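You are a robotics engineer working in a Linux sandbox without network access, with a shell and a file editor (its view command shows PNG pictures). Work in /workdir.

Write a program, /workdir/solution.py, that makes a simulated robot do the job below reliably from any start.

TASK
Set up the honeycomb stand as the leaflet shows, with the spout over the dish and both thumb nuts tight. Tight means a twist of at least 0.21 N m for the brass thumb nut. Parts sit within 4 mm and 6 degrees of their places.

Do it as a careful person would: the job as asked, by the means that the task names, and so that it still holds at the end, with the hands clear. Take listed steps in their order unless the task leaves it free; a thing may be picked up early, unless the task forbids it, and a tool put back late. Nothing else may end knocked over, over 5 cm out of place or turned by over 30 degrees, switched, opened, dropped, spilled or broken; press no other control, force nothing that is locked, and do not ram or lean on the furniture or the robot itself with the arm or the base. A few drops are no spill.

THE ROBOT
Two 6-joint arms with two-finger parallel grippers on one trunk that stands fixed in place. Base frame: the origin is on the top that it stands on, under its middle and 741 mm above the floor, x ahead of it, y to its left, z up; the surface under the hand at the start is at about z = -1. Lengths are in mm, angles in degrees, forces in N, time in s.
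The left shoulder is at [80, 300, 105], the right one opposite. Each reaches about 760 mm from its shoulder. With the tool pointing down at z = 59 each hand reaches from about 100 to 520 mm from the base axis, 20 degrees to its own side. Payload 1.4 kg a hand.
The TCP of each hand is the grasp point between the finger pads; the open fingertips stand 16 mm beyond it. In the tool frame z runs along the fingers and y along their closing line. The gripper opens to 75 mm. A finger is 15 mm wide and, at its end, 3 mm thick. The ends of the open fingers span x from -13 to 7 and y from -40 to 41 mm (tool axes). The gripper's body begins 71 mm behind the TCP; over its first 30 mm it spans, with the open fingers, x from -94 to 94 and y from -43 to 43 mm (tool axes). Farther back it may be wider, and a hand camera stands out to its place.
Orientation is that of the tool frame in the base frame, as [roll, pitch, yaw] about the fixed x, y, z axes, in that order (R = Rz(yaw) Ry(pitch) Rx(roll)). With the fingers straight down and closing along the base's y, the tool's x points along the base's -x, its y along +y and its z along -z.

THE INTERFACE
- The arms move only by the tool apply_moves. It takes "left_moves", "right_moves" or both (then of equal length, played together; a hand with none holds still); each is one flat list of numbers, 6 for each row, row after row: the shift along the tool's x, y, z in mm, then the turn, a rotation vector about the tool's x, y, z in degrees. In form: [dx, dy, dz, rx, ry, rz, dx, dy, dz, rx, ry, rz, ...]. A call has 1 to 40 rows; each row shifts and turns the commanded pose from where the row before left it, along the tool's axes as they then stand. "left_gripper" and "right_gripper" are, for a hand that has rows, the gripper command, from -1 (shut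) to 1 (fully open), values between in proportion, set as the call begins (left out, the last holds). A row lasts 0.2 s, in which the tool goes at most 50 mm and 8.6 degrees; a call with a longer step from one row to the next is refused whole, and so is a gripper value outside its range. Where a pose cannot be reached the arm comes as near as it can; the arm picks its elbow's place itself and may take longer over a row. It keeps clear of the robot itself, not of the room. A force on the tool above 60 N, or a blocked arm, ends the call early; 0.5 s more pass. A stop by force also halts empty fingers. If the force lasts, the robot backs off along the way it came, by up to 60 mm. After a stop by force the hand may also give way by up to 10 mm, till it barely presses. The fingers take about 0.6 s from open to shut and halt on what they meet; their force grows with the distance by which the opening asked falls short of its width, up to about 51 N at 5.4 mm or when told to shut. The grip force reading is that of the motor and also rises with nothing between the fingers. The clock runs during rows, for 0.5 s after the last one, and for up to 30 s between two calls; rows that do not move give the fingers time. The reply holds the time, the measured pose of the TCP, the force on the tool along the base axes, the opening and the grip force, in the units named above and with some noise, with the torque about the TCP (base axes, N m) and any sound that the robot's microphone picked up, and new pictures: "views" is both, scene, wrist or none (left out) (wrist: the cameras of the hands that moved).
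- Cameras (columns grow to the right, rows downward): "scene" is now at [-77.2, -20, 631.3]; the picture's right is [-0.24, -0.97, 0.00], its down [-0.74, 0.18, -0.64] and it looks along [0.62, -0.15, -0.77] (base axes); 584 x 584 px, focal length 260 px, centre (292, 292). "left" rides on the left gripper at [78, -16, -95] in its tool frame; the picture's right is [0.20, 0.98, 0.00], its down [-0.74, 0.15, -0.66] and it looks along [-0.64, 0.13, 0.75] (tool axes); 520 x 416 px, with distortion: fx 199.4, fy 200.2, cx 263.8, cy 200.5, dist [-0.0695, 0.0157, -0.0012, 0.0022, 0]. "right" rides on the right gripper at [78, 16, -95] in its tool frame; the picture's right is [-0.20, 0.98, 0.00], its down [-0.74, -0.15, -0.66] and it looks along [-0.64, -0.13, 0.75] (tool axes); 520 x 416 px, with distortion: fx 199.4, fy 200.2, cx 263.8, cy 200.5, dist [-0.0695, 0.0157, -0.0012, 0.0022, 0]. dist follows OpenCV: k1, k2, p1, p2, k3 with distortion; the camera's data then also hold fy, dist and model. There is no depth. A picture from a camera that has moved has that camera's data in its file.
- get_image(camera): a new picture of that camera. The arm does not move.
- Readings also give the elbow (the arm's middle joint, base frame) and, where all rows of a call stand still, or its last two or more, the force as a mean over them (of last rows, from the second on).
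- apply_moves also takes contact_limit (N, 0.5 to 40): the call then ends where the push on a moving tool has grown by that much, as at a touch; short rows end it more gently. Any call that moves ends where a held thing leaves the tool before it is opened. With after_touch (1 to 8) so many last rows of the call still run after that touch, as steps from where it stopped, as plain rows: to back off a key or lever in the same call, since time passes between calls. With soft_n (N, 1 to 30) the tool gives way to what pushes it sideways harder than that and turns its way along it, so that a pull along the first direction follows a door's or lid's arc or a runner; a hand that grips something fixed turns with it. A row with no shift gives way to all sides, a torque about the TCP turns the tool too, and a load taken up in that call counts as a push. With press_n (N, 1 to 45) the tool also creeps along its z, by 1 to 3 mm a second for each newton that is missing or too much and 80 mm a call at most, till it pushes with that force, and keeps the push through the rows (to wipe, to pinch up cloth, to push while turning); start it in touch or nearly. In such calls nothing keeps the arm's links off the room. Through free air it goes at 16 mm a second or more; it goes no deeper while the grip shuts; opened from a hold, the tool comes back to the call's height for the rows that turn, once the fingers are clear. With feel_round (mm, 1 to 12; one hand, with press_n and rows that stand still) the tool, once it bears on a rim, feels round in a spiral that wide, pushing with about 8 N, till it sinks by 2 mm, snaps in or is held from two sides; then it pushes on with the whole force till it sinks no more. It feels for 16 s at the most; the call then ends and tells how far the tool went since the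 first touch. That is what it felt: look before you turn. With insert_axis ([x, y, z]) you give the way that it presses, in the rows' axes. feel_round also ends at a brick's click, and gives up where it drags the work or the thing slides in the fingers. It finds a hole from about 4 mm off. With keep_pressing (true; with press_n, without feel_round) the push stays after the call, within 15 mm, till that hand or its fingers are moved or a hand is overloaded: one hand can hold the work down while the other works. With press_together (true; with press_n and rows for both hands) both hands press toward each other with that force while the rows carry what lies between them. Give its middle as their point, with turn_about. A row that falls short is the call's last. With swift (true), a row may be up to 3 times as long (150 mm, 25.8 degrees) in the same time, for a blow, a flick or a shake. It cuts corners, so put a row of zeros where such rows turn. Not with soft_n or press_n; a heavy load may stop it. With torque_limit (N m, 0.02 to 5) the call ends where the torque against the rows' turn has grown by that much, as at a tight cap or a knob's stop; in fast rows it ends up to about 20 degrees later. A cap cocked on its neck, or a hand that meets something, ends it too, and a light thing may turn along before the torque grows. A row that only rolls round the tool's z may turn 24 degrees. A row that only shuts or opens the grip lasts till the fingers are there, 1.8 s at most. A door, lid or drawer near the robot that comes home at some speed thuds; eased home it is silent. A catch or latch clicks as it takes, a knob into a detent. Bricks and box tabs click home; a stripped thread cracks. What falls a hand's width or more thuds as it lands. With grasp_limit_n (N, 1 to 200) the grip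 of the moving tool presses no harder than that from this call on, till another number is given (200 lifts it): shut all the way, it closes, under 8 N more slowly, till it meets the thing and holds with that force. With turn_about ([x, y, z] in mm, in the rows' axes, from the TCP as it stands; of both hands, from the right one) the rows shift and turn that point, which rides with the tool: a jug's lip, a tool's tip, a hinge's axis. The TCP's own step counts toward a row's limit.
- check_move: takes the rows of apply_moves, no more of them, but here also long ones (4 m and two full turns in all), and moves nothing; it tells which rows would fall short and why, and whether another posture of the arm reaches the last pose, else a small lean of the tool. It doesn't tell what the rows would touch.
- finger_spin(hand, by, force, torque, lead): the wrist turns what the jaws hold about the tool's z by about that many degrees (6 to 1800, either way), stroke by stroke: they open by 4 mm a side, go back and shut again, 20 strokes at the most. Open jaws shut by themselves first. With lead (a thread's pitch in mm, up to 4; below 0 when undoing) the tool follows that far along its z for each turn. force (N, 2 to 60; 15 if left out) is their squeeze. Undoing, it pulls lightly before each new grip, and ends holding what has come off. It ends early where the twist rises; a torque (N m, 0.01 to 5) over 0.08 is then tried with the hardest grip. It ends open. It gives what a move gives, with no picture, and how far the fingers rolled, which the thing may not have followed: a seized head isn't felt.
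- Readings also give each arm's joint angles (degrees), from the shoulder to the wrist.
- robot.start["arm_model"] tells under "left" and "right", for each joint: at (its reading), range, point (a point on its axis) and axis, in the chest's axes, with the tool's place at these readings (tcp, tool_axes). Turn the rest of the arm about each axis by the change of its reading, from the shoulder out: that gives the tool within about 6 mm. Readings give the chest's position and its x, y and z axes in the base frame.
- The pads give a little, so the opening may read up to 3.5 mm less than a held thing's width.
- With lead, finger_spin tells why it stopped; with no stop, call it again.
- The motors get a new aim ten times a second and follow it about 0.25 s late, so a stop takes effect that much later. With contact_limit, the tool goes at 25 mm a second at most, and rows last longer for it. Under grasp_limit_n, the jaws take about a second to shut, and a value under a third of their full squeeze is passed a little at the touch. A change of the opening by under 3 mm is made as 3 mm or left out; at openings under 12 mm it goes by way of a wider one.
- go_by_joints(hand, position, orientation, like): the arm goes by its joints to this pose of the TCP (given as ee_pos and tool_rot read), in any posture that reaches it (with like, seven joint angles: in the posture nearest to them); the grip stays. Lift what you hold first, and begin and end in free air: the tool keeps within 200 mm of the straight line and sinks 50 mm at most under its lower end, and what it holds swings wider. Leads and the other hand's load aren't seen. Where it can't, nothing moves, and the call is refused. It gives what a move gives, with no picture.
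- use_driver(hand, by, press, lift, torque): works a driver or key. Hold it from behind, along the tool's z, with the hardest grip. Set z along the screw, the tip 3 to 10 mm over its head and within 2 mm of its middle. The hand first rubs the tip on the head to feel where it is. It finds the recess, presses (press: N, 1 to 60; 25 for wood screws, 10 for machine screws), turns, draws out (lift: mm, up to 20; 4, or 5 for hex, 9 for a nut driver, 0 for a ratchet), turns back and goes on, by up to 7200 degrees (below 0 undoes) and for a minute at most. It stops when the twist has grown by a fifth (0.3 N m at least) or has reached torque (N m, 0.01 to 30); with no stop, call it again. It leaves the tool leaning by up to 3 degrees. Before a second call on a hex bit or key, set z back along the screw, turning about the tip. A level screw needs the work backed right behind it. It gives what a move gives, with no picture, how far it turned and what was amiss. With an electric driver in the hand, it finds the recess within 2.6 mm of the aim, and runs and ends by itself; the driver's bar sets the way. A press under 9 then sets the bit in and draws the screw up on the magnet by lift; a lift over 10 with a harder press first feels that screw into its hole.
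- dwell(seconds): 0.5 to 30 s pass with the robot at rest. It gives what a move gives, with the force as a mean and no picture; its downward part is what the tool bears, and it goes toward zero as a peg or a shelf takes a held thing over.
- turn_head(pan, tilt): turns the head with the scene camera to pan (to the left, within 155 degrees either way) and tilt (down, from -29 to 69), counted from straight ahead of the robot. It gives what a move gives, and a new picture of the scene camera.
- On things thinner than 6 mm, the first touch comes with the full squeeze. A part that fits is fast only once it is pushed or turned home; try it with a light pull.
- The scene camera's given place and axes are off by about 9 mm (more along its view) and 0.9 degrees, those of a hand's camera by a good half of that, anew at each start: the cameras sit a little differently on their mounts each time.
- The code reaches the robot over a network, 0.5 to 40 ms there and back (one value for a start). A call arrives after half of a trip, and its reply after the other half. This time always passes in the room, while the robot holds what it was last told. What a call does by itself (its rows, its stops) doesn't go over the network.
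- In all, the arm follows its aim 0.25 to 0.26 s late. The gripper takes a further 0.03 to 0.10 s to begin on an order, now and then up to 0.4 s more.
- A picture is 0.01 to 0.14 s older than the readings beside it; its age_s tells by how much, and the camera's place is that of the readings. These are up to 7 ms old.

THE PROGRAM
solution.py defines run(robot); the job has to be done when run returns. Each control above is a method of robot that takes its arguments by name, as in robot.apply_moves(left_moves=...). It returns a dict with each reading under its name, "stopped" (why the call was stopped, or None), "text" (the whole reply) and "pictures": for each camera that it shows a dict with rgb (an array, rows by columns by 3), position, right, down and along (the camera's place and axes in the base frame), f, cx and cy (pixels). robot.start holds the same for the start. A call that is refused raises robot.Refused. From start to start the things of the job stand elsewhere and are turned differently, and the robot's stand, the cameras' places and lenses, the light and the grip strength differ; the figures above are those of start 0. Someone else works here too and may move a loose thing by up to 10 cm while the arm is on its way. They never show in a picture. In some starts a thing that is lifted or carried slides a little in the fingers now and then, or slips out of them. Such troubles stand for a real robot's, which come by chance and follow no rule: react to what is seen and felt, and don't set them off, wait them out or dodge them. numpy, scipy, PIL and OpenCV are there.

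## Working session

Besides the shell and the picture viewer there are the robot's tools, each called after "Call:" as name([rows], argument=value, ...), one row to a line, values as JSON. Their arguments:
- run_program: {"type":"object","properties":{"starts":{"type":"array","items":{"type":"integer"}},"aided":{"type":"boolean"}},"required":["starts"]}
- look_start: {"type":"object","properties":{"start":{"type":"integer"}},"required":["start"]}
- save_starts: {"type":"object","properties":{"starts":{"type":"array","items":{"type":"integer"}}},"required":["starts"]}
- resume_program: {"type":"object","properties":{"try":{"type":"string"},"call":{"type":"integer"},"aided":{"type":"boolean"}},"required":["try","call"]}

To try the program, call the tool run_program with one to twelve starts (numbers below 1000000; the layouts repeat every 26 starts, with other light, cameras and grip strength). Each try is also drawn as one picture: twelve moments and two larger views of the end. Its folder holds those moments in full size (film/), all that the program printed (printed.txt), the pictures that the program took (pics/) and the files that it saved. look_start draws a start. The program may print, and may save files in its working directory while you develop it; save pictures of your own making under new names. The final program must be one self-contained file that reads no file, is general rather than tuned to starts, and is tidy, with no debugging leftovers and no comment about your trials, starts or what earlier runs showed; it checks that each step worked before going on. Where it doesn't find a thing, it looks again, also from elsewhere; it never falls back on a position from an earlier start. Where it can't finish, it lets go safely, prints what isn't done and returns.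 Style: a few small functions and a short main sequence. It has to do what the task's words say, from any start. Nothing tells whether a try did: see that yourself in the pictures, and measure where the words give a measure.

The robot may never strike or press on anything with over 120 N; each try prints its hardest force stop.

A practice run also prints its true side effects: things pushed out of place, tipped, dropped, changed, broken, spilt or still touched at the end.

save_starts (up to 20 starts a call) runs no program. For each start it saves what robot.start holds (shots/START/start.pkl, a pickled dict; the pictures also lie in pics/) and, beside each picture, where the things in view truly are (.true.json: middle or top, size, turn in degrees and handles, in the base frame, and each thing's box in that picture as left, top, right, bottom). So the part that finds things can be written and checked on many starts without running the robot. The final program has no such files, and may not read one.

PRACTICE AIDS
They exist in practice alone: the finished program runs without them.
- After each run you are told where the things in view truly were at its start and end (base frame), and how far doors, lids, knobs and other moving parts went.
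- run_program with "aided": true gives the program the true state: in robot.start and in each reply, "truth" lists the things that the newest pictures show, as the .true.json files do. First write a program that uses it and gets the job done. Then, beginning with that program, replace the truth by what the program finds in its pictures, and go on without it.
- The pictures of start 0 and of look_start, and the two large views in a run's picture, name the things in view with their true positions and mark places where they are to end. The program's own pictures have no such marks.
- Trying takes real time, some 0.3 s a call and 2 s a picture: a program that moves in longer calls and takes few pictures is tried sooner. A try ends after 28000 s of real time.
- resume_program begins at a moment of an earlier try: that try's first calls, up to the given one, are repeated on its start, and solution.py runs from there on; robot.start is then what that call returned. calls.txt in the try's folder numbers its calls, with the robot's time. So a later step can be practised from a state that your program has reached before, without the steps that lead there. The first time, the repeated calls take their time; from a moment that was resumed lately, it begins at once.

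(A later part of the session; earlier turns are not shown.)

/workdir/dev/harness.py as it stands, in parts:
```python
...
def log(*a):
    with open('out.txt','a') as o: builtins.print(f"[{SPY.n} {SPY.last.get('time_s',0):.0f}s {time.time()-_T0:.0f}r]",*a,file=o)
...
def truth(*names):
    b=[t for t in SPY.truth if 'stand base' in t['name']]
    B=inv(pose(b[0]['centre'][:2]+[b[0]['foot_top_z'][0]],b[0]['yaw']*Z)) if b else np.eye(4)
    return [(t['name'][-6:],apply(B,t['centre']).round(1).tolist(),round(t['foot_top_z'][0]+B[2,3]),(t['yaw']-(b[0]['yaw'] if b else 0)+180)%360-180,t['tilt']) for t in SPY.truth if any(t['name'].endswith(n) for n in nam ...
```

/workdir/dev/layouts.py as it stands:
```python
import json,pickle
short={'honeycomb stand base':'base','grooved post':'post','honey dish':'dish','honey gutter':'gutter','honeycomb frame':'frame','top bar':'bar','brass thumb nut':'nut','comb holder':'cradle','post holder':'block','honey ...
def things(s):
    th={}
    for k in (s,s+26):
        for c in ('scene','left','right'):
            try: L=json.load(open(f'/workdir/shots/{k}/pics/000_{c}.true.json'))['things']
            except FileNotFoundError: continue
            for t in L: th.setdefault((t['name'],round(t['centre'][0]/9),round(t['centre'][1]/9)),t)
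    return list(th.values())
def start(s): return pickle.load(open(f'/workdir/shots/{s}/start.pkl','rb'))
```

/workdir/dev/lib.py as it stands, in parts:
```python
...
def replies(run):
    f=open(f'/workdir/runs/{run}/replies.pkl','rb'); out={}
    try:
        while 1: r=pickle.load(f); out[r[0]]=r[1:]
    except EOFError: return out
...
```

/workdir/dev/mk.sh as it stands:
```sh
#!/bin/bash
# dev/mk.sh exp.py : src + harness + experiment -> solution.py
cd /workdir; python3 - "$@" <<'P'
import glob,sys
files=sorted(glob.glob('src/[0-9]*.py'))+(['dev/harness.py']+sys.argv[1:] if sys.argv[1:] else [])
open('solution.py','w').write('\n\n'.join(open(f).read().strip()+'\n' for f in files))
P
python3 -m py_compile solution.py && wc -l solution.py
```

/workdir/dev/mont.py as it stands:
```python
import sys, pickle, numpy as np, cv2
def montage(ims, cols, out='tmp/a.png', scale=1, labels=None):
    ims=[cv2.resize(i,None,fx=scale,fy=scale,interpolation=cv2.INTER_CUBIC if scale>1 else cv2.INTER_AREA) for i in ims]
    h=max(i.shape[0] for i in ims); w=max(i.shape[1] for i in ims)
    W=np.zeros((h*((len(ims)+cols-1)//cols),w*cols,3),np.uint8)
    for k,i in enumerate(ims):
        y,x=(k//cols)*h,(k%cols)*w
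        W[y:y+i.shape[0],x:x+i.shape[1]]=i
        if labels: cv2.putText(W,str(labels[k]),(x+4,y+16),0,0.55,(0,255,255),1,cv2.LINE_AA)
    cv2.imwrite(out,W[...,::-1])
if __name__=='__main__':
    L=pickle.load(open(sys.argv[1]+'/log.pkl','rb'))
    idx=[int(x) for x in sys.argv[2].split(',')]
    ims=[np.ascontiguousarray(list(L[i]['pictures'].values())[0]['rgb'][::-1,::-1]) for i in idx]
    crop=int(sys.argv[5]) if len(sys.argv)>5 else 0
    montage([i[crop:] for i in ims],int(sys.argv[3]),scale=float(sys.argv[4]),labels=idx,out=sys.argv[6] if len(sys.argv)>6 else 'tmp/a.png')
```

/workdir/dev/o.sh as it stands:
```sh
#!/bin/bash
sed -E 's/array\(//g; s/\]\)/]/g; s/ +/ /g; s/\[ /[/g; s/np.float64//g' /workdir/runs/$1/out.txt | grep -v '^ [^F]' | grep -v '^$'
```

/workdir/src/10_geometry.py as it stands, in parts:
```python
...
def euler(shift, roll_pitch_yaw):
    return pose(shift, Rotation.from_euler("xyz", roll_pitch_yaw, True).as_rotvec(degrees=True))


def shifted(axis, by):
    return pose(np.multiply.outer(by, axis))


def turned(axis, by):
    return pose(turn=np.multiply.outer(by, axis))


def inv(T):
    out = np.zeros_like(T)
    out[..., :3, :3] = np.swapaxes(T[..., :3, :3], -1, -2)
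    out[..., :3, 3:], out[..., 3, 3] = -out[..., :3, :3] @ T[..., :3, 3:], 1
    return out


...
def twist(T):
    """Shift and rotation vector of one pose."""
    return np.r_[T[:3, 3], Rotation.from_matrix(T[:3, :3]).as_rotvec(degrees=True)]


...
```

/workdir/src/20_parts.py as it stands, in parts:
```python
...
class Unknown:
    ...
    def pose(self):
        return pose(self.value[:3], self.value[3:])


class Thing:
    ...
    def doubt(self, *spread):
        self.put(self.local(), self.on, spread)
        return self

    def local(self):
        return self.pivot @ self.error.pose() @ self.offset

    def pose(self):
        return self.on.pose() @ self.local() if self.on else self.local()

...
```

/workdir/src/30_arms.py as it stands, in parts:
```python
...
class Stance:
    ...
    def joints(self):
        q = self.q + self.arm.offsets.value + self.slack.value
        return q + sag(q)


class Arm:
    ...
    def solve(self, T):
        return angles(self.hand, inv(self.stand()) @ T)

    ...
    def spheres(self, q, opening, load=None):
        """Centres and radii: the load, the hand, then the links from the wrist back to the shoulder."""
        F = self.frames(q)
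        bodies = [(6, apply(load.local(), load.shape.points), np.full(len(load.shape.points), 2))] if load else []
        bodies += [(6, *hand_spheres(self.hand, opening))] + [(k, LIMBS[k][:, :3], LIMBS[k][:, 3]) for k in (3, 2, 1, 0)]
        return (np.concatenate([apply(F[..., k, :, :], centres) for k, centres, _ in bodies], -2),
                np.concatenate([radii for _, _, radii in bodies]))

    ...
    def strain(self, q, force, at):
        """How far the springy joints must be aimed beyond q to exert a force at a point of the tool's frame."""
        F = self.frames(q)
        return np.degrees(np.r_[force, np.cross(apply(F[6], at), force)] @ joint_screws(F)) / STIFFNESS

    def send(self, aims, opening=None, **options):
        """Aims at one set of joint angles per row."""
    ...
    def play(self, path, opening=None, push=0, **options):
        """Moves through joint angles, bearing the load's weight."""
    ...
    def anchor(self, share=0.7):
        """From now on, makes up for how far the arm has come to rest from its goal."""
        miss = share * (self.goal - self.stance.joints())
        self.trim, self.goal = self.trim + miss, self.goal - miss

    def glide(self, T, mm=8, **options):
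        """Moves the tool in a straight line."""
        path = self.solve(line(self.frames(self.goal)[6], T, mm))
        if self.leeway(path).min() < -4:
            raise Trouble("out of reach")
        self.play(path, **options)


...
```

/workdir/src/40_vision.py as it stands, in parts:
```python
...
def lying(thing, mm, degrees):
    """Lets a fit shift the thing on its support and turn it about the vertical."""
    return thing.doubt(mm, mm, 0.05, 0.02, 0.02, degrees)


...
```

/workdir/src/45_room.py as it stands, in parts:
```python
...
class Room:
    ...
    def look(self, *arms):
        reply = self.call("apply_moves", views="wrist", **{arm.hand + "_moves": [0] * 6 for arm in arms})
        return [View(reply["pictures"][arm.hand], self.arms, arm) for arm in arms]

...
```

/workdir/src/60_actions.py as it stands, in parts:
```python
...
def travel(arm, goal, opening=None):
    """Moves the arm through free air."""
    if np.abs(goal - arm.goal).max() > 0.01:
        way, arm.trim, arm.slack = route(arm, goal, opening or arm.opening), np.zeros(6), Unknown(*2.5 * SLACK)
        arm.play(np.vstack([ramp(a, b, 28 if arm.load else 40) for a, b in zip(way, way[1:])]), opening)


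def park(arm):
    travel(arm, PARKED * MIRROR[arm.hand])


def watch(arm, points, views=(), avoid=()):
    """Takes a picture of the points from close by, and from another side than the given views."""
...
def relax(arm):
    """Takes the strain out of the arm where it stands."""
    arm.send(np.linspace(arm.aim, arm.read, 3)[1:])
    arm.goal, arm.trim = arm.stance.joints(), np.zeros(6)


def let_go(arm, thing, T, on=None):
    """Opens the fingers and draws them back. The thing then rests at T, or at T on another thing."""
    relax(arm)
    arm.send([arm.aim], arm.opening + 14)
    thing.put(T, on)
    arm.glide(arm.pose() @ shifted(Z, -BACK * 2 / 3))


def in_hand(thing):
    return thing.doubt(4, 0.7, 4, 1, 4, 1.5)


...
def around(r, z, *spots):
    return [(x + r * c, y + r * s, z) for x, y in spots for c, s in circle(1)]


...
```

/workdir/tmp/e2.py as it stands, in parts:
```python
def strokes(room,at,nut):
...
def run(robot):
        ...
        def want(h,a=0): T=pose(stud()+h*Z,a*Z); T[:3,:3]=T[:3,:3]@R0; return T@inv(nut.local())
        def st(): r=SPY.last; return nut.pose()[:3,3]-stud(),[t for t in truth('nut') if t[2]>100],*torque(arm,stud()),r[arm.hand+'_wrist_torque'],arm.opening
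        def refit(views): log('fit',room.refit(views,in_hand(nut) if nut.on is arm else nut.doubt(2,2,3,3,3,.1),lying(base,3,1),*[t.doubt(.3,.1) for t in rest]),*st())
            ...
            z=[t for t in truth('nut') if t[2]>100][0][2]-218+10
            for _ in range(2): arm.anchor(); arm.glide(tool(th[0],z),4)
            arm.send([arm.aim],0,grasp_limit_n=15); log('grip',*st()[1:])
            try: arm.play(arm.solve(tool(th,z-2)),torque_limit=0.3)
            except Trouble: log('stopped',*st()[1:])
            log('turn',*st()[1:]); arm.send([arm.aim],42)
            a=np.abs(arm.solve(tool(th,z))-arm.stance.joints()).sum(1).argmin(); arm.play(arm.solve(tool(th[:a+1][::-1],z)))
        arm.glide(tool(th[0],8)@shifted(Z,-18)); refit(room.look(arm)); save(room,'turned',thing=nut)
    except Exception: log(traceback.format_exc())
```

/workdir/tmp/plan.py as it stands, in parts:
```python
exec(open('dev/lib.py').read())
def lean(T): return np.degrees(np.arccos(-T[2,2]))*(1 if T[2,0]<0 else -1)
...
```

```bash
cd /workdir; d=$(ls runs | tail -1); echo $d; dev/o.sh $d | cut -c1-260
```

```text
014_start5
[225 562s 528r] fit ([0.19, 0.33, 0.47, 0.55, 0. , 0.54, 0.21, 0. ], [104, 313, 193, 250, 0, 372, 311, 0]) [0.8 -2.99 11.28] [('mb nut', [113.6, 25.1, 237.0], 229, -176.0, 1)] [5.47 3.7 7.23] [-1.13 2.05 0.04] [-0.03, -0.02, -0.01] 26.9
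[226 563s 529r] 6 [1.24 -0.6 3.23] [('mb nut', [115.2, 27.8, 228.0], 220, -175.0, 0)] [-5.03 0.89 -2.9 ] [0.05 -1.52 -0.2 ] [-0.01, 0.03, 0.0] 26.9
[227 564s 530r] 3 [-0.6 -0.76 2.27] [('mb nut', [113.3, 28.2, 228.0], 220, -175.0, 0)] [-2.28 2.37 -0.06] [-0.38 -0.6 -0.22] [-0.04, 0.01, 0.0] 26.9
[228 564s 532r] 3 [-0.67 0.28 1.96] [('mb nut', [113.5, 29.2, 227.0], 219, -175.0, 0)] [-1.78 1.9 0.61] [-0.33 -0.44 -0.18] [-0.01, 0.02, 0.01] 26.9
[229 565s 533r] 3 [0.22 0.6 3. ] [('mb nut', [114.5, 29.0, 228.0], 220, -175.0, 1)] [-0.26 2.54 2.38] [-0.57 0.13 -0.18] [-0.01, 0.02, -0.01] 26.9
[230 566s 535r] fit ([0.23, 0.35, 0.48, 0.51, 0. , 0.56, 0.24, 0. ], [74, 158, 99, 138, 0, 206, 153, 0]) [-0.53 0.49 3.29] [('mb nut', [114.5, 29.0, 228.0], 220, -175.0, 1)] [-0.26 2.54 2.38] [-0.57 0.13 -0.18] [-0.02, 0.0, 0.0] 26.9
[231 567s 537r] 3 [-0.47 1.03 3.38] [('mb nut', [114.7, 30.0, 228.0], 220, -175.0, 1)] [-0. 2.06 2.32] [-0.5 0.17 -0.16] [0.0, 0.02, 0.01] 26.9
[232 567s 539r] 2 [-0.88 0.98 2.58] [('mb nut', [113.7, 30.2, 228.0], 220, -175.0, 1)] [2.76 3.17 5.06] [-0.89 1.11 -0.15] [-0.01, 0.05, -0.01] 26.9
[233 568s 540r] 0 [0.56 -0.44 1.18] [('mb nut', [114.5, 29.0, 226.0], 218, -175.0, 1)] [-0.06 1.86 1.52] [-0.4 0.1 -0.12] [-0.01, -0.02, -0.02] 26.9
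[234 569s 543r] -3 [-0.81 -0.01 -0.13] [('mb nut', [113.7, 30.2, 225.0], 217, -175.0, 0)] [-1.13 0.8 -1.03] [-0.08 -0.46 -0.09] [0.05, 0.19, 0.02] 26.9
[235 570s 544r] -6 [-2.63 0.04 -0.2 ] [('mb nut', [111.5, 29.7, 225.0], 217, -175.0, 1)] [2.84 1.78 1.3 ] [-0.43 0.7 -0.05] [0.01, 0.24, 0.07] 26.9
[236 571s 546r] fit ([0.24, 0.37, 0.53, 0.53, 0. , 0.56, 0.28, 0. ], [78, 158, 99, 123, 0, 199, 153, 0]) [-2.36 0.13 -0.34] [('mb nut', [111.5, 29.7, 225.0], 217, -175.0, 1)] [3.01 2.07 1.51] [-0.5 0.76 -0.06] [0.04, 0.21, 0.02] 26.9
[237 572s 550r] -15 [-2.95 -0.46 -0.21] [('mb nut', [111.3, 28.7, 225.0], 217, 170.0, 1)] [3.83 3.23 2.4 ] [-0.73 1.07 -0.28] [-0.06, 0.4, 0.04] 26.9
[238 574s 553r] -30 [-3.13 -0.15 -0.39] [('mb nut', [110.3, 28.9, 225.0], 217, 155.0, 1)] [9.57 6.1 9.16] [-1.4 3.24 -0.73] [-0.02, 0.23, 0.06] 26.9
[239 574s 555r] fit ([0.26, 0.34, 0.56, 0.46, 0. , 0.59, 0.27, 0. ], [80, 140, 131, 208, 0, 248, 162, 0]) [-2.22 0.39 -0.48] [('mb nut', [110.3, 28.9, 225.0], 217, 155.0, 1)] [9.74 6.36 9.51] [-1.46 3.32 -0.75] [0.03, 0.21, 0.02] 26.9
[243 578s 561r] fit ([0.29, 0.33, 0.59, 0.41, 0. , 0.58, 0.29, 0. ], [89, 143, 128, 196, 0, 257, 174, 0]) [0.84 0.01 -0.6 ] [('mb nut', [114.5, 29.0, 225.0], 217, 155.0, 0)] [1.26 3.78 5.21] [-0.94 1.04 -0.47] [0.08, 0.01, 0.0] 40.7
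[244 586s 566r] checkpoint on
[244 586s 567r] [(125, 'right', 45), (115, 'right', 40), (105, 'right', 35), (95, 'left', 75), (95, 'right', 30), (90, 'left', 70), (75, 'left', 65), (75, 'right', 25), (60, 'left', 60), (55, 'right', 50), (50, 'right', 70), (50, 'right', 75), (45, 'right', 55
[246 592s 573r] fit ([0.33, 0. , 0.36, 0.5 , 0. , 0.37, 0. , 0. ], [50, 0, 65, 111, 0, 159, 0, 0]) [1.3 -1.93 0.8 ] [('mb nut', [114.5, 29.0, 225.0], 217, 155.0, 0)] [3.55 0.33 3.7 ] [-0.53 1.01 0.67] [-0.02, -0.03, -0.03] 40.7
[249 596s 578r] grip [('mb nut', [113.5, 29.2, 225.0], 217, 155.0, 0)] [2.87 0.54 4.11] [-0.59 0.9 0.53] [0.03, 0.06, 0.03] 27.5
[250 602s 588r] turn [('mb nut', [113.5, 29.2, 225.0], 216, 30.0, 0)] [7.22 9.58 10.94] [-1.32 2.93 -2.16] [0.08, 0.01, 0.06] 27.5
[255 612s 595r] grip [('mb nut', [113.5, 29.2, 225.0], 217, 30.0, 0)] [2.41 0.22 2.87] [-0.35 0.68 0.37] [-0.01, -0.02, -0.02] 27.3
[256 617s 605r] turn [('mb nut', [113.5, 29.2, 224.0], 216, -95.0, 0)] [12.1 14.1 16.01] [-1.81 4.7 -3.37] [0.02, 0.06, 0.05] 27.3
[261 627s 614r] grip [('mb nut', [113.5, 29.2, 224.0], 216, -94.0, 0)] [8.18 -1.16 8.3 ] [-0.83 2.29 1.53] [0.03, 0.02, -0.04] 26.2
[262 633s 625r] turn [('mb nut', [113.3, 28.2, 224.0], 216, 140.0, 0)] [10.05 11.12 13.2 ] [-1.42 3.91 -2.73] [-0.09, 0.01, 0.05] 26.2
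[267 643s 634r] grip [('mb nut', [114.5, 29.0, 224.0], 216, 141.0, 0)] [7.42 -0.37 7.36] [-0.85 2.05 1.35] [0.01, 0.02, -0.04] 26.5
[268 649s 645r] turn [('mb nut', [114.2, 28.0, 224.0], 215, 16.0, 0)] [10.71 11.08 13.58] [-1.4 4.1 -2.85] [-0.02, 0.05, 0.06] 26.5
[273 659s 652r] grip [('mb nut', [113.5, 29.2, 224.0], 215, 16.0, 0)] [6.69 -1.13 7.7 ] [-0.77 1.92 1.31] [0.02, 0.06, -0.01] 27.3
[274 664s 663r] turn [('mb nut', [114.2, 28.0, 223.0], 215, -109.0, 0)] [6.77 8.12 10.14] [-0.99 2.79 -2.02] [-0.05, -0.02, 0.06] 27.3
[279 674s 670r] grip [('mb nut', [114.5, 29.0, 223.0], 215, -109.0, 0)] [9.92 -2.5 10.85] [-0.92 2.83 1.98] [0.02, -0.03, 0.01] 27.3
[280 680s 679r] turn [('mb nut', [114.5, 29.0, 223.0], 215, 126.0, 0)] [6.02 7.27 9.4 ] [-0.93 2.47 -1.81] [0.02, 0.01, 0.01] 27.3
[285 690s 687r] grip [('mb nut', [114.5, 29.0, 223.0], 215, 126.0, 0)] [9.87 -2.57 10.49] [-0.88 2.79 1.97] [0.03, 0.0, 0.0] 26.7
[286 696s 695r] turn [('mb nut', [114.5, 29.0, 222.0], 214, 1.0, 0)] [1.61 1.85 3.46] [-0.23 0.75 -0.48] [-0.07, -0.06, 0.02] 26.7
[291 706s 703r] grip [('mb nut', [114.5, 29.0, 222.0], 214, 1.0, 0)] [7.44 -1.49 8.83] [-0.86 2.15 1.56] [-0.02, -0.01, -0.01] 26.0
[292 711s 713r] turn [('mb nut', [113.3, 28.2, 222.0], 214, -123.0, 0)] [11.66 13.78 16.67] [-1.74 4.6 -3.39] [-0.09, 0.07, 0.05] 26.0
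[297 721s 720r] grip [('mb nut', [113.5, 29.2, 222.0], 214, -123.0, 0)] [11.13 -2.66 11.49] [-0.97 3.14 2.21] [0.05, 0.01, 0.03] 27.1
[298 727s 729r] turn [('mb nut', [114.2, 28.0, 222.0], 214, 112.0, 0)] [6.28 7.79 9.46] [-1.08 2.54 -1.91] [0.01, 0.07, 0.04] 27.1
[303 737s 736r] grip [('mb nut', [113.5, 29.2, 222.0], 214, 112.0, 0)] [9.35 -2.51 10.08] [-0.8 2.65 1.86] [0.03, -0.02, 0.03] 27.3
[304 742s 746r] turn [('mb nut', [114.5, 29.0, 221.0], 213, -13.0, 0)] [5.68 7.37 8.98] [-0.99 2.36 -1.74] [-0.04, 0.01, 0.07] 27.3
[309 752s 754r] grip [('mb nut', [113.5, 29.2, 221.0], 213, -13.0, 0)] [9.1 -1.75 9.84] [-0.96 2.59 1.82] [0.02, 0.04, -0.01] 27.1
[310 758s 765r] turn [('mb nut', [113.5, 29.2, 221.0], 213, -137.0, 0)] [9.74 12.57 14.44] [-1.64 3.94 -2.96] [-0.09, -0.1, 0.08] 27.1
[315 768s 774r] grip [('mb nut', [113.5, 29.2, 221.0], 213, -138.0, 0)] [13.42 -3.12 13.98] [-1.26 3.74 2.67] [0.01, 0.02, -0.03] 26.0
[316 774s 787r] turn [('mb nut', [114.5, 29.0, 221.0], 213, 98.0, 0)] [9.09 10.7 13.5 ] [-1.41 3.64 -2.65] [0.01, -0.08, 0.09] 25.8
[321 784s 796r] grip [('mb nut', [114.5, 29.0, 221.0], 213, 98.0, 0)] [11.94 -1.97 12.59] [-1.24 3.39 2.37] [0.01, -0.01, -0.05] 26.9
[322 790s 807r] turn [('mb nut', [112.3, 28.5, 220.0], 212, -26.0, 0)] [11.11 13.67 15.96] [-1.74 4.43 -3.27] [-0.17, 0.0, 0.03] 26.9
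[327 800s 814r] grip [('mb nut', [113.5, 29.2, 220.0], 212, -26.0, 0)] [15.29 -3.92 15.8 ] [-1.39 4.27 3.12] [0.0, -0.03, 0.02] 27.3
[328 801s 817r] STOP stopped in row 5 (right hand): the torque grew by the amount asked; the commanded pose is now the measured one
[328 801s 817r] TEXT stopped in row 5 (right hand): the torque grew by the amount asked; the commanded pose is now the measured one
[329 802s 818r] stopped [('mb nut', [113.5, 29.2, 220.0], 212, -36.0, 0)] [-1.06 0.19 -1.04] [0.13 -0.32 -0.2 ] [-0.04, 0.06, -0.03] 27.3
[329 802s 818r] turn [('mb nut', [113.5, 29.2, 220.0], 212, -36.0, 0)] [-1.06 0.19 -1.04] [0.13 -0.32 -0.2 ] [-0.04, 0.06, -0.03] 27.3
[333 806s 821r] fit ([0.35, 0. , 0.37, 0.48, 0. , 0.36, 0. , 0. ], [56, 0, 66, 107, 0, 158, 0, 0]) [0.44 -2.56 -2.96] [('mb nut', [114.5, 29.0, 220.0], 212, -36.0, 0)] [6.36 -2.22 6.28] [-0.39 1.8 1.31] [-0.01, 0.01, -0.01] 42.2
[333 806s 821r] checkpoint turned
```

```bash
cd /workdir && python3 - <<'E'
s=open('tmp/e2.py').read()
a=s.index("        def st():"); b=s.index("    except Exception")
s=s[:a]+'''        def st(): r=SPY.last; return nut.pose()[:3,3]-stud(),[t[1:] for t in truth('nut','bar') if t[2]>100],r[arm.hand+'_force'],r[arm.hand+'_wrist_torque'],arm.opening
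        def refit(views): room.refit(views,in_hand(nut) if nut.on is arm else nut.doubt(2,2,3,3,3,.1),lying(base,3,1),*[t.doubt(.3,.1) for t in rest]); log('fit',*st())
        travel(arm,arm.solve(want(12))); views=room.look(arm)
        for _ in range(2): views+=watch(arm.other,stud()+np.array(around(5,0,(0,0))),views[1:],[np.c_[arm.spheres(arm.solve(want(0,-30)),40)]])
        refit(views)
        push=lambda f: arm.strain(arm.goal,np.array(f,float),nut.local()[:3,3])
        for off in ((0,3.5,0),(0,2.5,0),(0,-1.7,0),(0,0,0)):
            O=pose(off)
            for h in (5,3,2,2,1): arm.anchor(); arm.glide(O@want(h),3)
            log('OFF',off,*st())
            arm.glide(O@want(-2),2,push=push((0,0,-1))); log('touch',*st())
            arm.play([arm.goal]*2,push=push((0,0,-4))); log('press',*st())
            arm.glide(O@want(-2,-30),2,push=push((0,0,-4))); log('turn',*st()); refit(room.look(*room.arms))
            if any(off):
                arm.glide(O@want(8,-30),2); log('pull',*st()); arm.glide(O@want(8,10),2); log('back',*st())
        let_go(arm,nut,inv(base.pose())@nut.pose(),base); park(arm.other)
        S=strokes(room,stud()+8*Z,nut)
        _,hand,lean,th=S[0]; th=np.linspace(th[0],th[-1],17)
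        tool=lambda a,h: pose(stud()+h*Z)@turned(Z,a)@turned(Y,180-lean)@shifted(Z,-9)
        travel(arm,arm.solve(tool(th[0],8)@shifted(Z,-18)),42); refit(room.look(arm)); z=9; arm.glide(tool(th[0],z),4)
        for k in range(18):
            z=max(9-k*.35,4)
            arm.send([arm.aim],0,grasp_limit_n=15)
            try: arm.play(arm.solve(tool(th,z-2)),torque_limit=0.2)
            except Trouble: log('stopped',k,*st()[1:]); break
            arm.send([arm.aim],42); arm.play(arm.solve(tool(th[::-1],z)))
        for force,total in ((15,18),(200,30)):
            arm.send([arm.aim],42); a=np.abs(arm.solve(tool(th,z))-arm.stance.joints()).sum(1).argmin(); arm.play(arm.solve(tool(np.linspace(th[a],th[5],12),z))); arm.anchor(); arm.glide(tool(th[5],z))
            arm.send([arm.aim],0,grasp_limit_n=force); y0=arm.pose()
            for a in np.arange(0,total+1,1.5):
                arm.play(arm.solve(tool(np.array([th[5]-a]*2),z-2))); log(force,a,twist(arm.pose()@inv(y0))[5].round(1),*st()[1:],[t['yaw'] for t in SPY.truth if 'base' in t['name']])
        relax(arm); arm.send([arm.aim],42)
'''+s[b:]
open('tmp/e3.py','w').write(s)
E
dev/mk.sh tmp/e3.py
```

```text
1330 solution.py
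```

Call:
resume_program(try="013_start5", call=218, aided=true)

```text
start 5: the program ran to its end; ended at 537 s after 2 calls; force stops 0; side effects: none; picture: runs/015_start5/film.png
truly, at the start (base frame, mm): honeycomb stand base middle [319.0, -240.0, 15.0], turned 13.0 degrees; grooved post middle [92.0, -31.0, 103.0], turned -72.0 degrees; grooved post middle [206.0, 24.0, 103.0], turned 140.0 degrees; honey dish middle [187.0, -638.0, 15.0], turned -50.0 degrees; honey gutter middle [422.0, -507.0, 9.0], turned -100.0 degrees; honeycomb frame middle [454.0, 8.0, 54.0], turned -102.0 degrees; top bar middle [318.0, -594.0, 4.0], turned -91.0 degrees; brass thumb nut middle [191.0, -482.0, 6.0], turned 127.0 degrees; post holder middle [316.0, 104.0, 12.0], turned -96.0 degrees; honeycomb stand leaflet middle [630.0, -222.0, 131.0], turned -96.0 degrees; comb holder middle [454.0, 8.0, 9.0], turned -102.0 degrees
truly, at the end (base frame, mm): honeycomb stand base middle [319.0, -240.0, 15.0], turned 13.0 degrees; grooved post middle [205.0, -236.0, 112.0], turned 13.0 degrees; grooved post middle [420.0, -187.0, 112.0], turned -167.0 degrees; honey gutter middle [318.0, -231.0, 84.0], turned 13.0 degrees; honeycomb frame middle [313.0, -211.0, 145.0], turned -167.0 degrees; top bar middle [312.0, -213.0, 203.0], turned 13.0 degrees; brass thumb nut middle [191.0, -482.0, 6.0], turned 127.0 degrees; brass thumb nut middle [341.0, -635.0, 6.0], turned -50.0 degrees
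```

```bash
cd /workdir; d=$(ls runs | tail -1); echo $d; dev/o.sh $d | cut -d' ' -f1,4- | cut -c1-260
```

```text
015_start5
[219 STOP stopped in row 19 (right hand): the held thing left the tool; the commanded pose is now the measured one
[219 TEXT heard: thud
[219 TEXT stopped in row 19 (right hand): the held thing left the tool; the commanded pose is now the measured one
[220 Traceback (most recent call last):
 line 1300, in run
 line 1046, in travel
 line 437, in play
 line 421, in send
<run_path>.Trouble: row 19 (right hand): the held thing left the tool; the commanded pose is now the measured one
```

```bash
cd /workdir && cat > tmp/a.py <<'E'
exec(open('dev/lib.py').read())
for run in ('014_start5','015_start5'):
    R=replies(run); r=R[219]; print(len(r[1]['right_moves'])//6,r[2]['time_s'],r[2]['right_ee_pos'],r[2]['right_gripper_width'],[k for k in r[2] if 'hear' in k])
    r0=replies('013_start5')[218][2]; T=euler(r0['right_ee_pos'],r0['right_tool_rot']); P=[]
    for x in np.reshape(r[1]['right_moves'],(-1,6)): T=T@pose(x[:3],x[3:]); P.append(T[:3,3].round().tolist())
    print(P[::3])
E
python3 tmp/a.py; sed -i 's/^    try:$/    RNG.normal(size=5)\n    try:/' tmp/e3.py; dev/mk.sh tmp/e3.py
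```

```text
33 539.5 [307.0, -529.4, 394.4] 26.9 []
[[158.0, -411.0, 48.0], [170.0, -417.0, 53.0], [192.0, -430.0, 68.0], [223.0, -448.0, 94.0], [255.0, -469.0, 133.0], [282.0, -491.0, 186.0], [301.0, -509.0, 246.0], [308.0, -521.0, 305.0], [308.0, -528.0, 355.0], [305.0, -530.0, 387.0], [303.0, -531.0, 399.0]]
33 536.5 [296.5, -503.3, 227.9] 0.0 ['heard']
[[158.0, -411.0, 48.0], [170.0, -417.0, 53.0], [192.0, -430.0, 68.0], [223.0, -448.0, 94.0], [255.0, -469.0, 133.0], [282.0, -491.0, 186.0], [301.0, -509.0, 246.0], [308.0, -521.0, 305.0], [308.0, -528.0, 355.0], [305.0, -530.0, 387.0], [303.0, -531.0, 399.0]]
1331 solution.py
```

Call:
resume_program(try="013_start5", call=218, aided=true)

```text
start 5: the program ran to its end; ended at 667 s after 75 calls; force stops 0; side effects: none; picture: runs/016_start5/film.png
truly, at the start (base frame, mm): honeycomb stand base middle [319.0, -240.0, 15.0], turned 13.0 degrees; grooved post middle [92.0, -31.0, 103.0], turned -72.0 degrees; grooved post middle [206.0, 24.0, 103.0], turned 140.0 degrees; honey dish middle [187.0, -638.0, 15.0], turned -50.0 degrees; honey gutter middle [422.0, -507.0, 9.0], turned -100.0 degrees; honeycomb frame middle [454.0, 8.0, 54.0], turned -102.0 degrees; top bar middle [318.0, -594.0, 4.0], turned -91.0 degrees; brass thumb nut middle [191.0, -482.0, 6.0], turned 127.0 degrees; post holder middle [316.0, 104.0, 12.0], turned -96.0 degrees; honeycomb stand leaflet middle [630.0, -222.0, 131.0], turned -96.0 degrees; comb holder middle [454.0, 8.0, 9.0], turned -102.0 degrees
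truly, at the end (base frame, mm): honeycomb stand base middle [319.0, -239.0, 15.0], turned 13.0 degrees; grooved post middle [206.0, -236.0, 112.0], turned 13.0 degrees; grooved post middle [420.0, -186.0, 112.0], turned -168.0 degrees; honey gutter middle [318.0, -231.0, 84.0], turned 13.0 degrees; honeycomb frame middle [313.0, -210.0, 145.0], turned -167.0 degrees; top bar middle [313.0, -211.0, 203.0], turned 13.0 degrees; brass thumb nut middle [438.0, -359.0, 6.0], turned -69.0 degrees; honeycomb stand leaflet middle [631.0, -222.0, 131.0], turned -96.0 degrees; comb holder middle [454.0, 8.0, 9.0], turned -102.0 degrees; post holder middle [316.0, 104.0, 12.0], turned -96.0 degrees
```

```bash
cd /workdir; d=$(ls runs | tail -1); echo $d; dev/o.sh $d | cut -d' ' -f1,4- | cut -c1-260
```

```text
016_start5
[225 fit [-1.39 -1.37 11.12] [([-0.7, 27.9, 205.0], 199, 0.0, 0), ([113.0, 27.3, 236.0], 228, -176.0, 1)] [-0.1, 0.1, -0.6] [0.01, 0.04, 0.04] 26.9
[230 OFF (0, 3.5, 0) [-0.41 3.77 2.03] [([-0.7, 27.9, 205.0], 199, 0.0, 0), ([115.1, 31.9, 227.0], 219, -175.0, 1)] [0.7, 0.7, -1.6] [-0.01, -0.01, 0.02] 26.9
[231 touch [-0.41 3.75 0.52] [([-0.7, 27.9, 205.0], 199, 0.0, 0), ([114.2, 32.1, 226.0], 218, -175.0, 1)] [0.5, -0.2, 0.7] [-0.02, 0.02, 0.02] 26.9
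[232 press [-0.81 3.96 0.11] [([-0.7, 27.9, 205.0], 199, 0.0, 0), ([114.2, 32.1, 226.0], 218, -175.0, 1)] [0.1, -0.6, 4.4] [-0.01, 0.02, -0.02] 26.9
[233 turn [-0.43 1.9 -1. ] [([-0.3, 29.8, 205.0], 199, 0.0, 0), ([113.5, 29.2, 225.0], 217, 155.0, 0)] [-1.1, -2.1, 0.6] [0.08, 0.0, 0.06] 26.9
[234 fit [-1.17 0.06 0.11] [([-0.3, 29.8, 205.0], 199, 0.0, 0), ([114.5, 29.0, 225.0], 217, 155.0, 0)] [-1.3, -0.8, 2.4] [0.08, 0.03, 0.04] 26.9
[235 pull [1.47 2.16 1.42] [([1.9, 30.4, 205.0], 199, 1.0, 1), ([116.9, 30.5, 225.0], 217, 155.0, 1)] [-0.9, -1.9, -6.3] [0.01, -0.22, 0.04] 26.9
[236 back [-0.05 6.5 10.1 ] [([0.7, 29.6, 205.0], 199, 0.0, 0), ([114.8, 35.1, 234.0], 225, -180.0, 2)] [-0.4, -1.0, -1.1] [-0.04, 0.0, -0.03] 25.2
[241 OFF (0, 2.5, 0) [-1.52 1.63 1.01] [([-1.3, 30.1, 205.0], 199, 0.0, 0), ([111.5, 29.7, 225.0], 217, 171.0, 1)] [0.0, -0.6, 0.2] [-0.02, 0.16, 0.0] 25.2
[242 touch [-1.71 1.2 1.21] [([-1.5, 29.1, 205.0], 199, 0.0, 0), ([111.5, 29.7, 225.0], 217, 171.0, 1)] [1.3, -0.8, 5.2] [-0.07, 0.42, -0.04] 25.2
[243 press [-2.17 1.38 0.7 ] [([-1.5, 29.1, 205.0], 199, 0.0, 0), ([111.5, 29.7, 225.0], 217, 171.0, 1)] [0.3, -0.7, 6.4] [0.01, 0.33, 0.02] 25.2
[244 turn [-1.85 0.68 0.37] [([-2.2, 30.3, 205.0], 199, 1.0, 0), ([110.8, 30.9, 225.0], 217, 141.0, 1)] [-0.9, -0.9, 3.5] [0.07, 0.19, 0.06] 25.2
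[245 fit [-0.63 0.77 -1.05] [([-2.2, 30.3, 205.0], 199, 1.0, 0), ([110.8, 30.9, 225.0], 217, 141.0, 1)] [-1.0, -1.2, 4.5] [0.07, 0.14, 0.04] 25.2
[246 pull [4.89 3.55 -0.12] [([1.9, 30.4, 205.0], 199, 1.0, 1), ([117.3, 32.4, 225.0], 217, 141.0, 1)] [-0.4, -0.5, -5.8] [0.02, -0.26, 0.06] 25.2
[247 back [0.02 5.07 9.6 ] [([0.5, 28.6, 205.0], 199, 0.0, 0), ([112.7, 34.5, 235.0], 227, -179.0, 1)] [-1.8, -0.2, -1.3] [0.02, -0.03, -0.02] 25.2
[252 OFF (0, -1.7, 0) [-0.09 -0.89 1.76] [([0.5, 28.6, 205.0], 199, 0.0, 0), ([111.3, 28.7, 228.0], 219, 171.0, 1)] [-0.8, -0.1, 0.0] [0.01, -0.01, 0.02] 25.2
[253 touch [-0.57 -1.28 0.58] [([1.4, 28.4, 205.0], 199, 0.0, 0), ([111.3, 28.7, 226.0], 218, 171.0, 1)] [2.3, 1.2, 3.7] [-0.03, 0.02, -0.01] 25.2
[254 press [-0.65 -1.56 -0.05] [([0.5, 28.6, 205.0], 199, 0.0, 0), ([111.3, 28.7, 226.0], 218, 171.0, 1)] [-0.5, 0.5, 3.8] [-0.01, 0.02, 0.04] 25.2
[255 turn [-0.62 -1.23 0.08] [([1.4, 28.4, 205.0], 199, 0.0, 0), ([110.6, 29.9, 226.0], 218, 141.0, 0)] [1.8, 1.1, 6.0] [0.0, 0.02, 0.07] 25.2
[256 fit [-3.07 1.87 0.26] [([1.4, 28.4, 205.0], 199, 0.0, 0), ([110.6, 29.9, 226.0], 218, 141.0, 0)] [1.3, -1.3, 4.4] [0.03, 0.01, 0.02] 25.2
[257 pull [0.17 -0.03 8.34] [([0.5, 28.6, 205.0], 199, 0.0, 0), ([113.0, 27.3, 234.0], 225, 141.0, 1)] [2.5, 1.5, 2.9] [-0.03, 0.03, -0.01] 25.2
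[258 back [0.54 -0.7 9.07] [([0.5, 28.6, 205.0], 199, 0.0, 0), ([113.6, 25.1, 234.0], 226, -179.0, 1)] [-0.1, -0.9, -0.8] [-0.05, 0.01, -0.01] 25.2
[263 OFF (0, 0, 0) [0.72 0.01 2.15] [([0.5, 28.6, 205.0], 199, 0.0, 0), ([113.8, 26.1, 227.0], 219, 170.0, 0)] [2.4, 0.9, 1.7] [-0.04, 0.05, -0.02] 25.2
[264 touch [0.02 0.05 0.15] [([1.4, 28.4, 205.0], 199, 0.0, 0), ([112.8, 26.3, 226.0], 218, 170.0, 0)] [-2.7, -1.3, -0.3] [0.05, -0.02, 0.01] 25.2
[265 press [-0.28 0.28 -0.16] [([0.5, 28.6, 205.0], 199, 0.0, 0), ([112.8, 26.3, 226.0], 218, 170.0, 0)] [0.0, -0.7, 5.0] [0.02, 0.01, 0.0] 25.2
[266 turn [-1.11 -0.06 0.28] [([1.4, 28.4, 205.0], 199, 0.0, 0), ([111.8, 26.5, 226.0], 218, 140.0, 0)] [1.9, 0.3, 5.1] [0.04, -0.04, 0.03] 25.2
[267 fit [-2.98 -1.01 1.09] [([1.4, 28.4, 205.0], 199, 0.0, 0), ([111.8, 26.5, 226.0], 218, 140.0, 0)] [-0.8, -1.5, 3.1] [0.0, -0.04, 0.03] 25.2
[273 fit [-2.1 -4.79 2.91] [([1.4, 28.4, 205.0], 199, 0.0, 0), ([112.8, 26.3, 226.0], 217, 140.0, 4)] [-0.3, 0.0, -0.1] [-0.05, 0.02, -0.04] 42.2
[278 TEXT heard: thud
[280 STOP stopped in row 17 (right hand): the held thing left the tool; the commanded pose is now the measured one
[280 TEXT stopped in row 17 (right hand): the held thing left the tool; the commanded pose is now the measured one
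[281 stopped 1 [([-0.5, 28.9, 205.0], 199, 0.0, 0)] [-0.4, -0.6, -0.2] [0.02, -0.01, 0.03] 0.0
[286 15 0.0 0.1 [([0.5, 28.6, 205.0], 199, 0.0, 0)] [0.5, 0.0, 1.4] [-0.02, 0.03, -0.01] 4.6 [13.0]
[287 15 1.5 -1.1 [([-0.5, 28.9, 205.0], 199, 0.0, 0)] [0.6, 0.2, 1.2] [-0.02, 0.03, 0.04] 4.6 [13.0]
[288 15 3.0 -2.5 [([-0.5, 28.9, 205.0], 199, 0.0, 0)] [0.6, 0.0, 2.4] [0.01, -0.01, 0.03] 4.6 [13.0]
[289 15 4.5 -4.3 [([-0.5, 28.9, 205.0], 199, 0.0, 0)] [0.7, -0.8, 1.0] [0.0, 0.03, 0.05] 4.6 [13.0]
[290 15 6.0 -5.6 [([-0.5, 28.9, 205.0], 199, 0.0, 0)] [0.0, -0.2, 1.6] [0.03, 0.01, 0.01] 4.6 [13.0]
[291 15 7.5 -7.3 [([-0.5, 28.9, 205.0], 199, 0.0, 0)] [-0.2, 0.6, 2.9] [0.02, 0.03, 0.02] 4.4 [13.0]
[292 STOP stopped in row 2 (right hand): the held thing left the tool; the commanded pose is now the measured one
[292 TEXT stopped in row 2 (right hand): the held thing left the tool; the commanded pose is now the measured one
[293 Traceback (most recent call last):
 line 1329, in run
 line 437, in play
 line 421, in send
<run_path>.Trouble: row 2 (right hand): the held thing left the tool; the commanded pose is now the measured one
```

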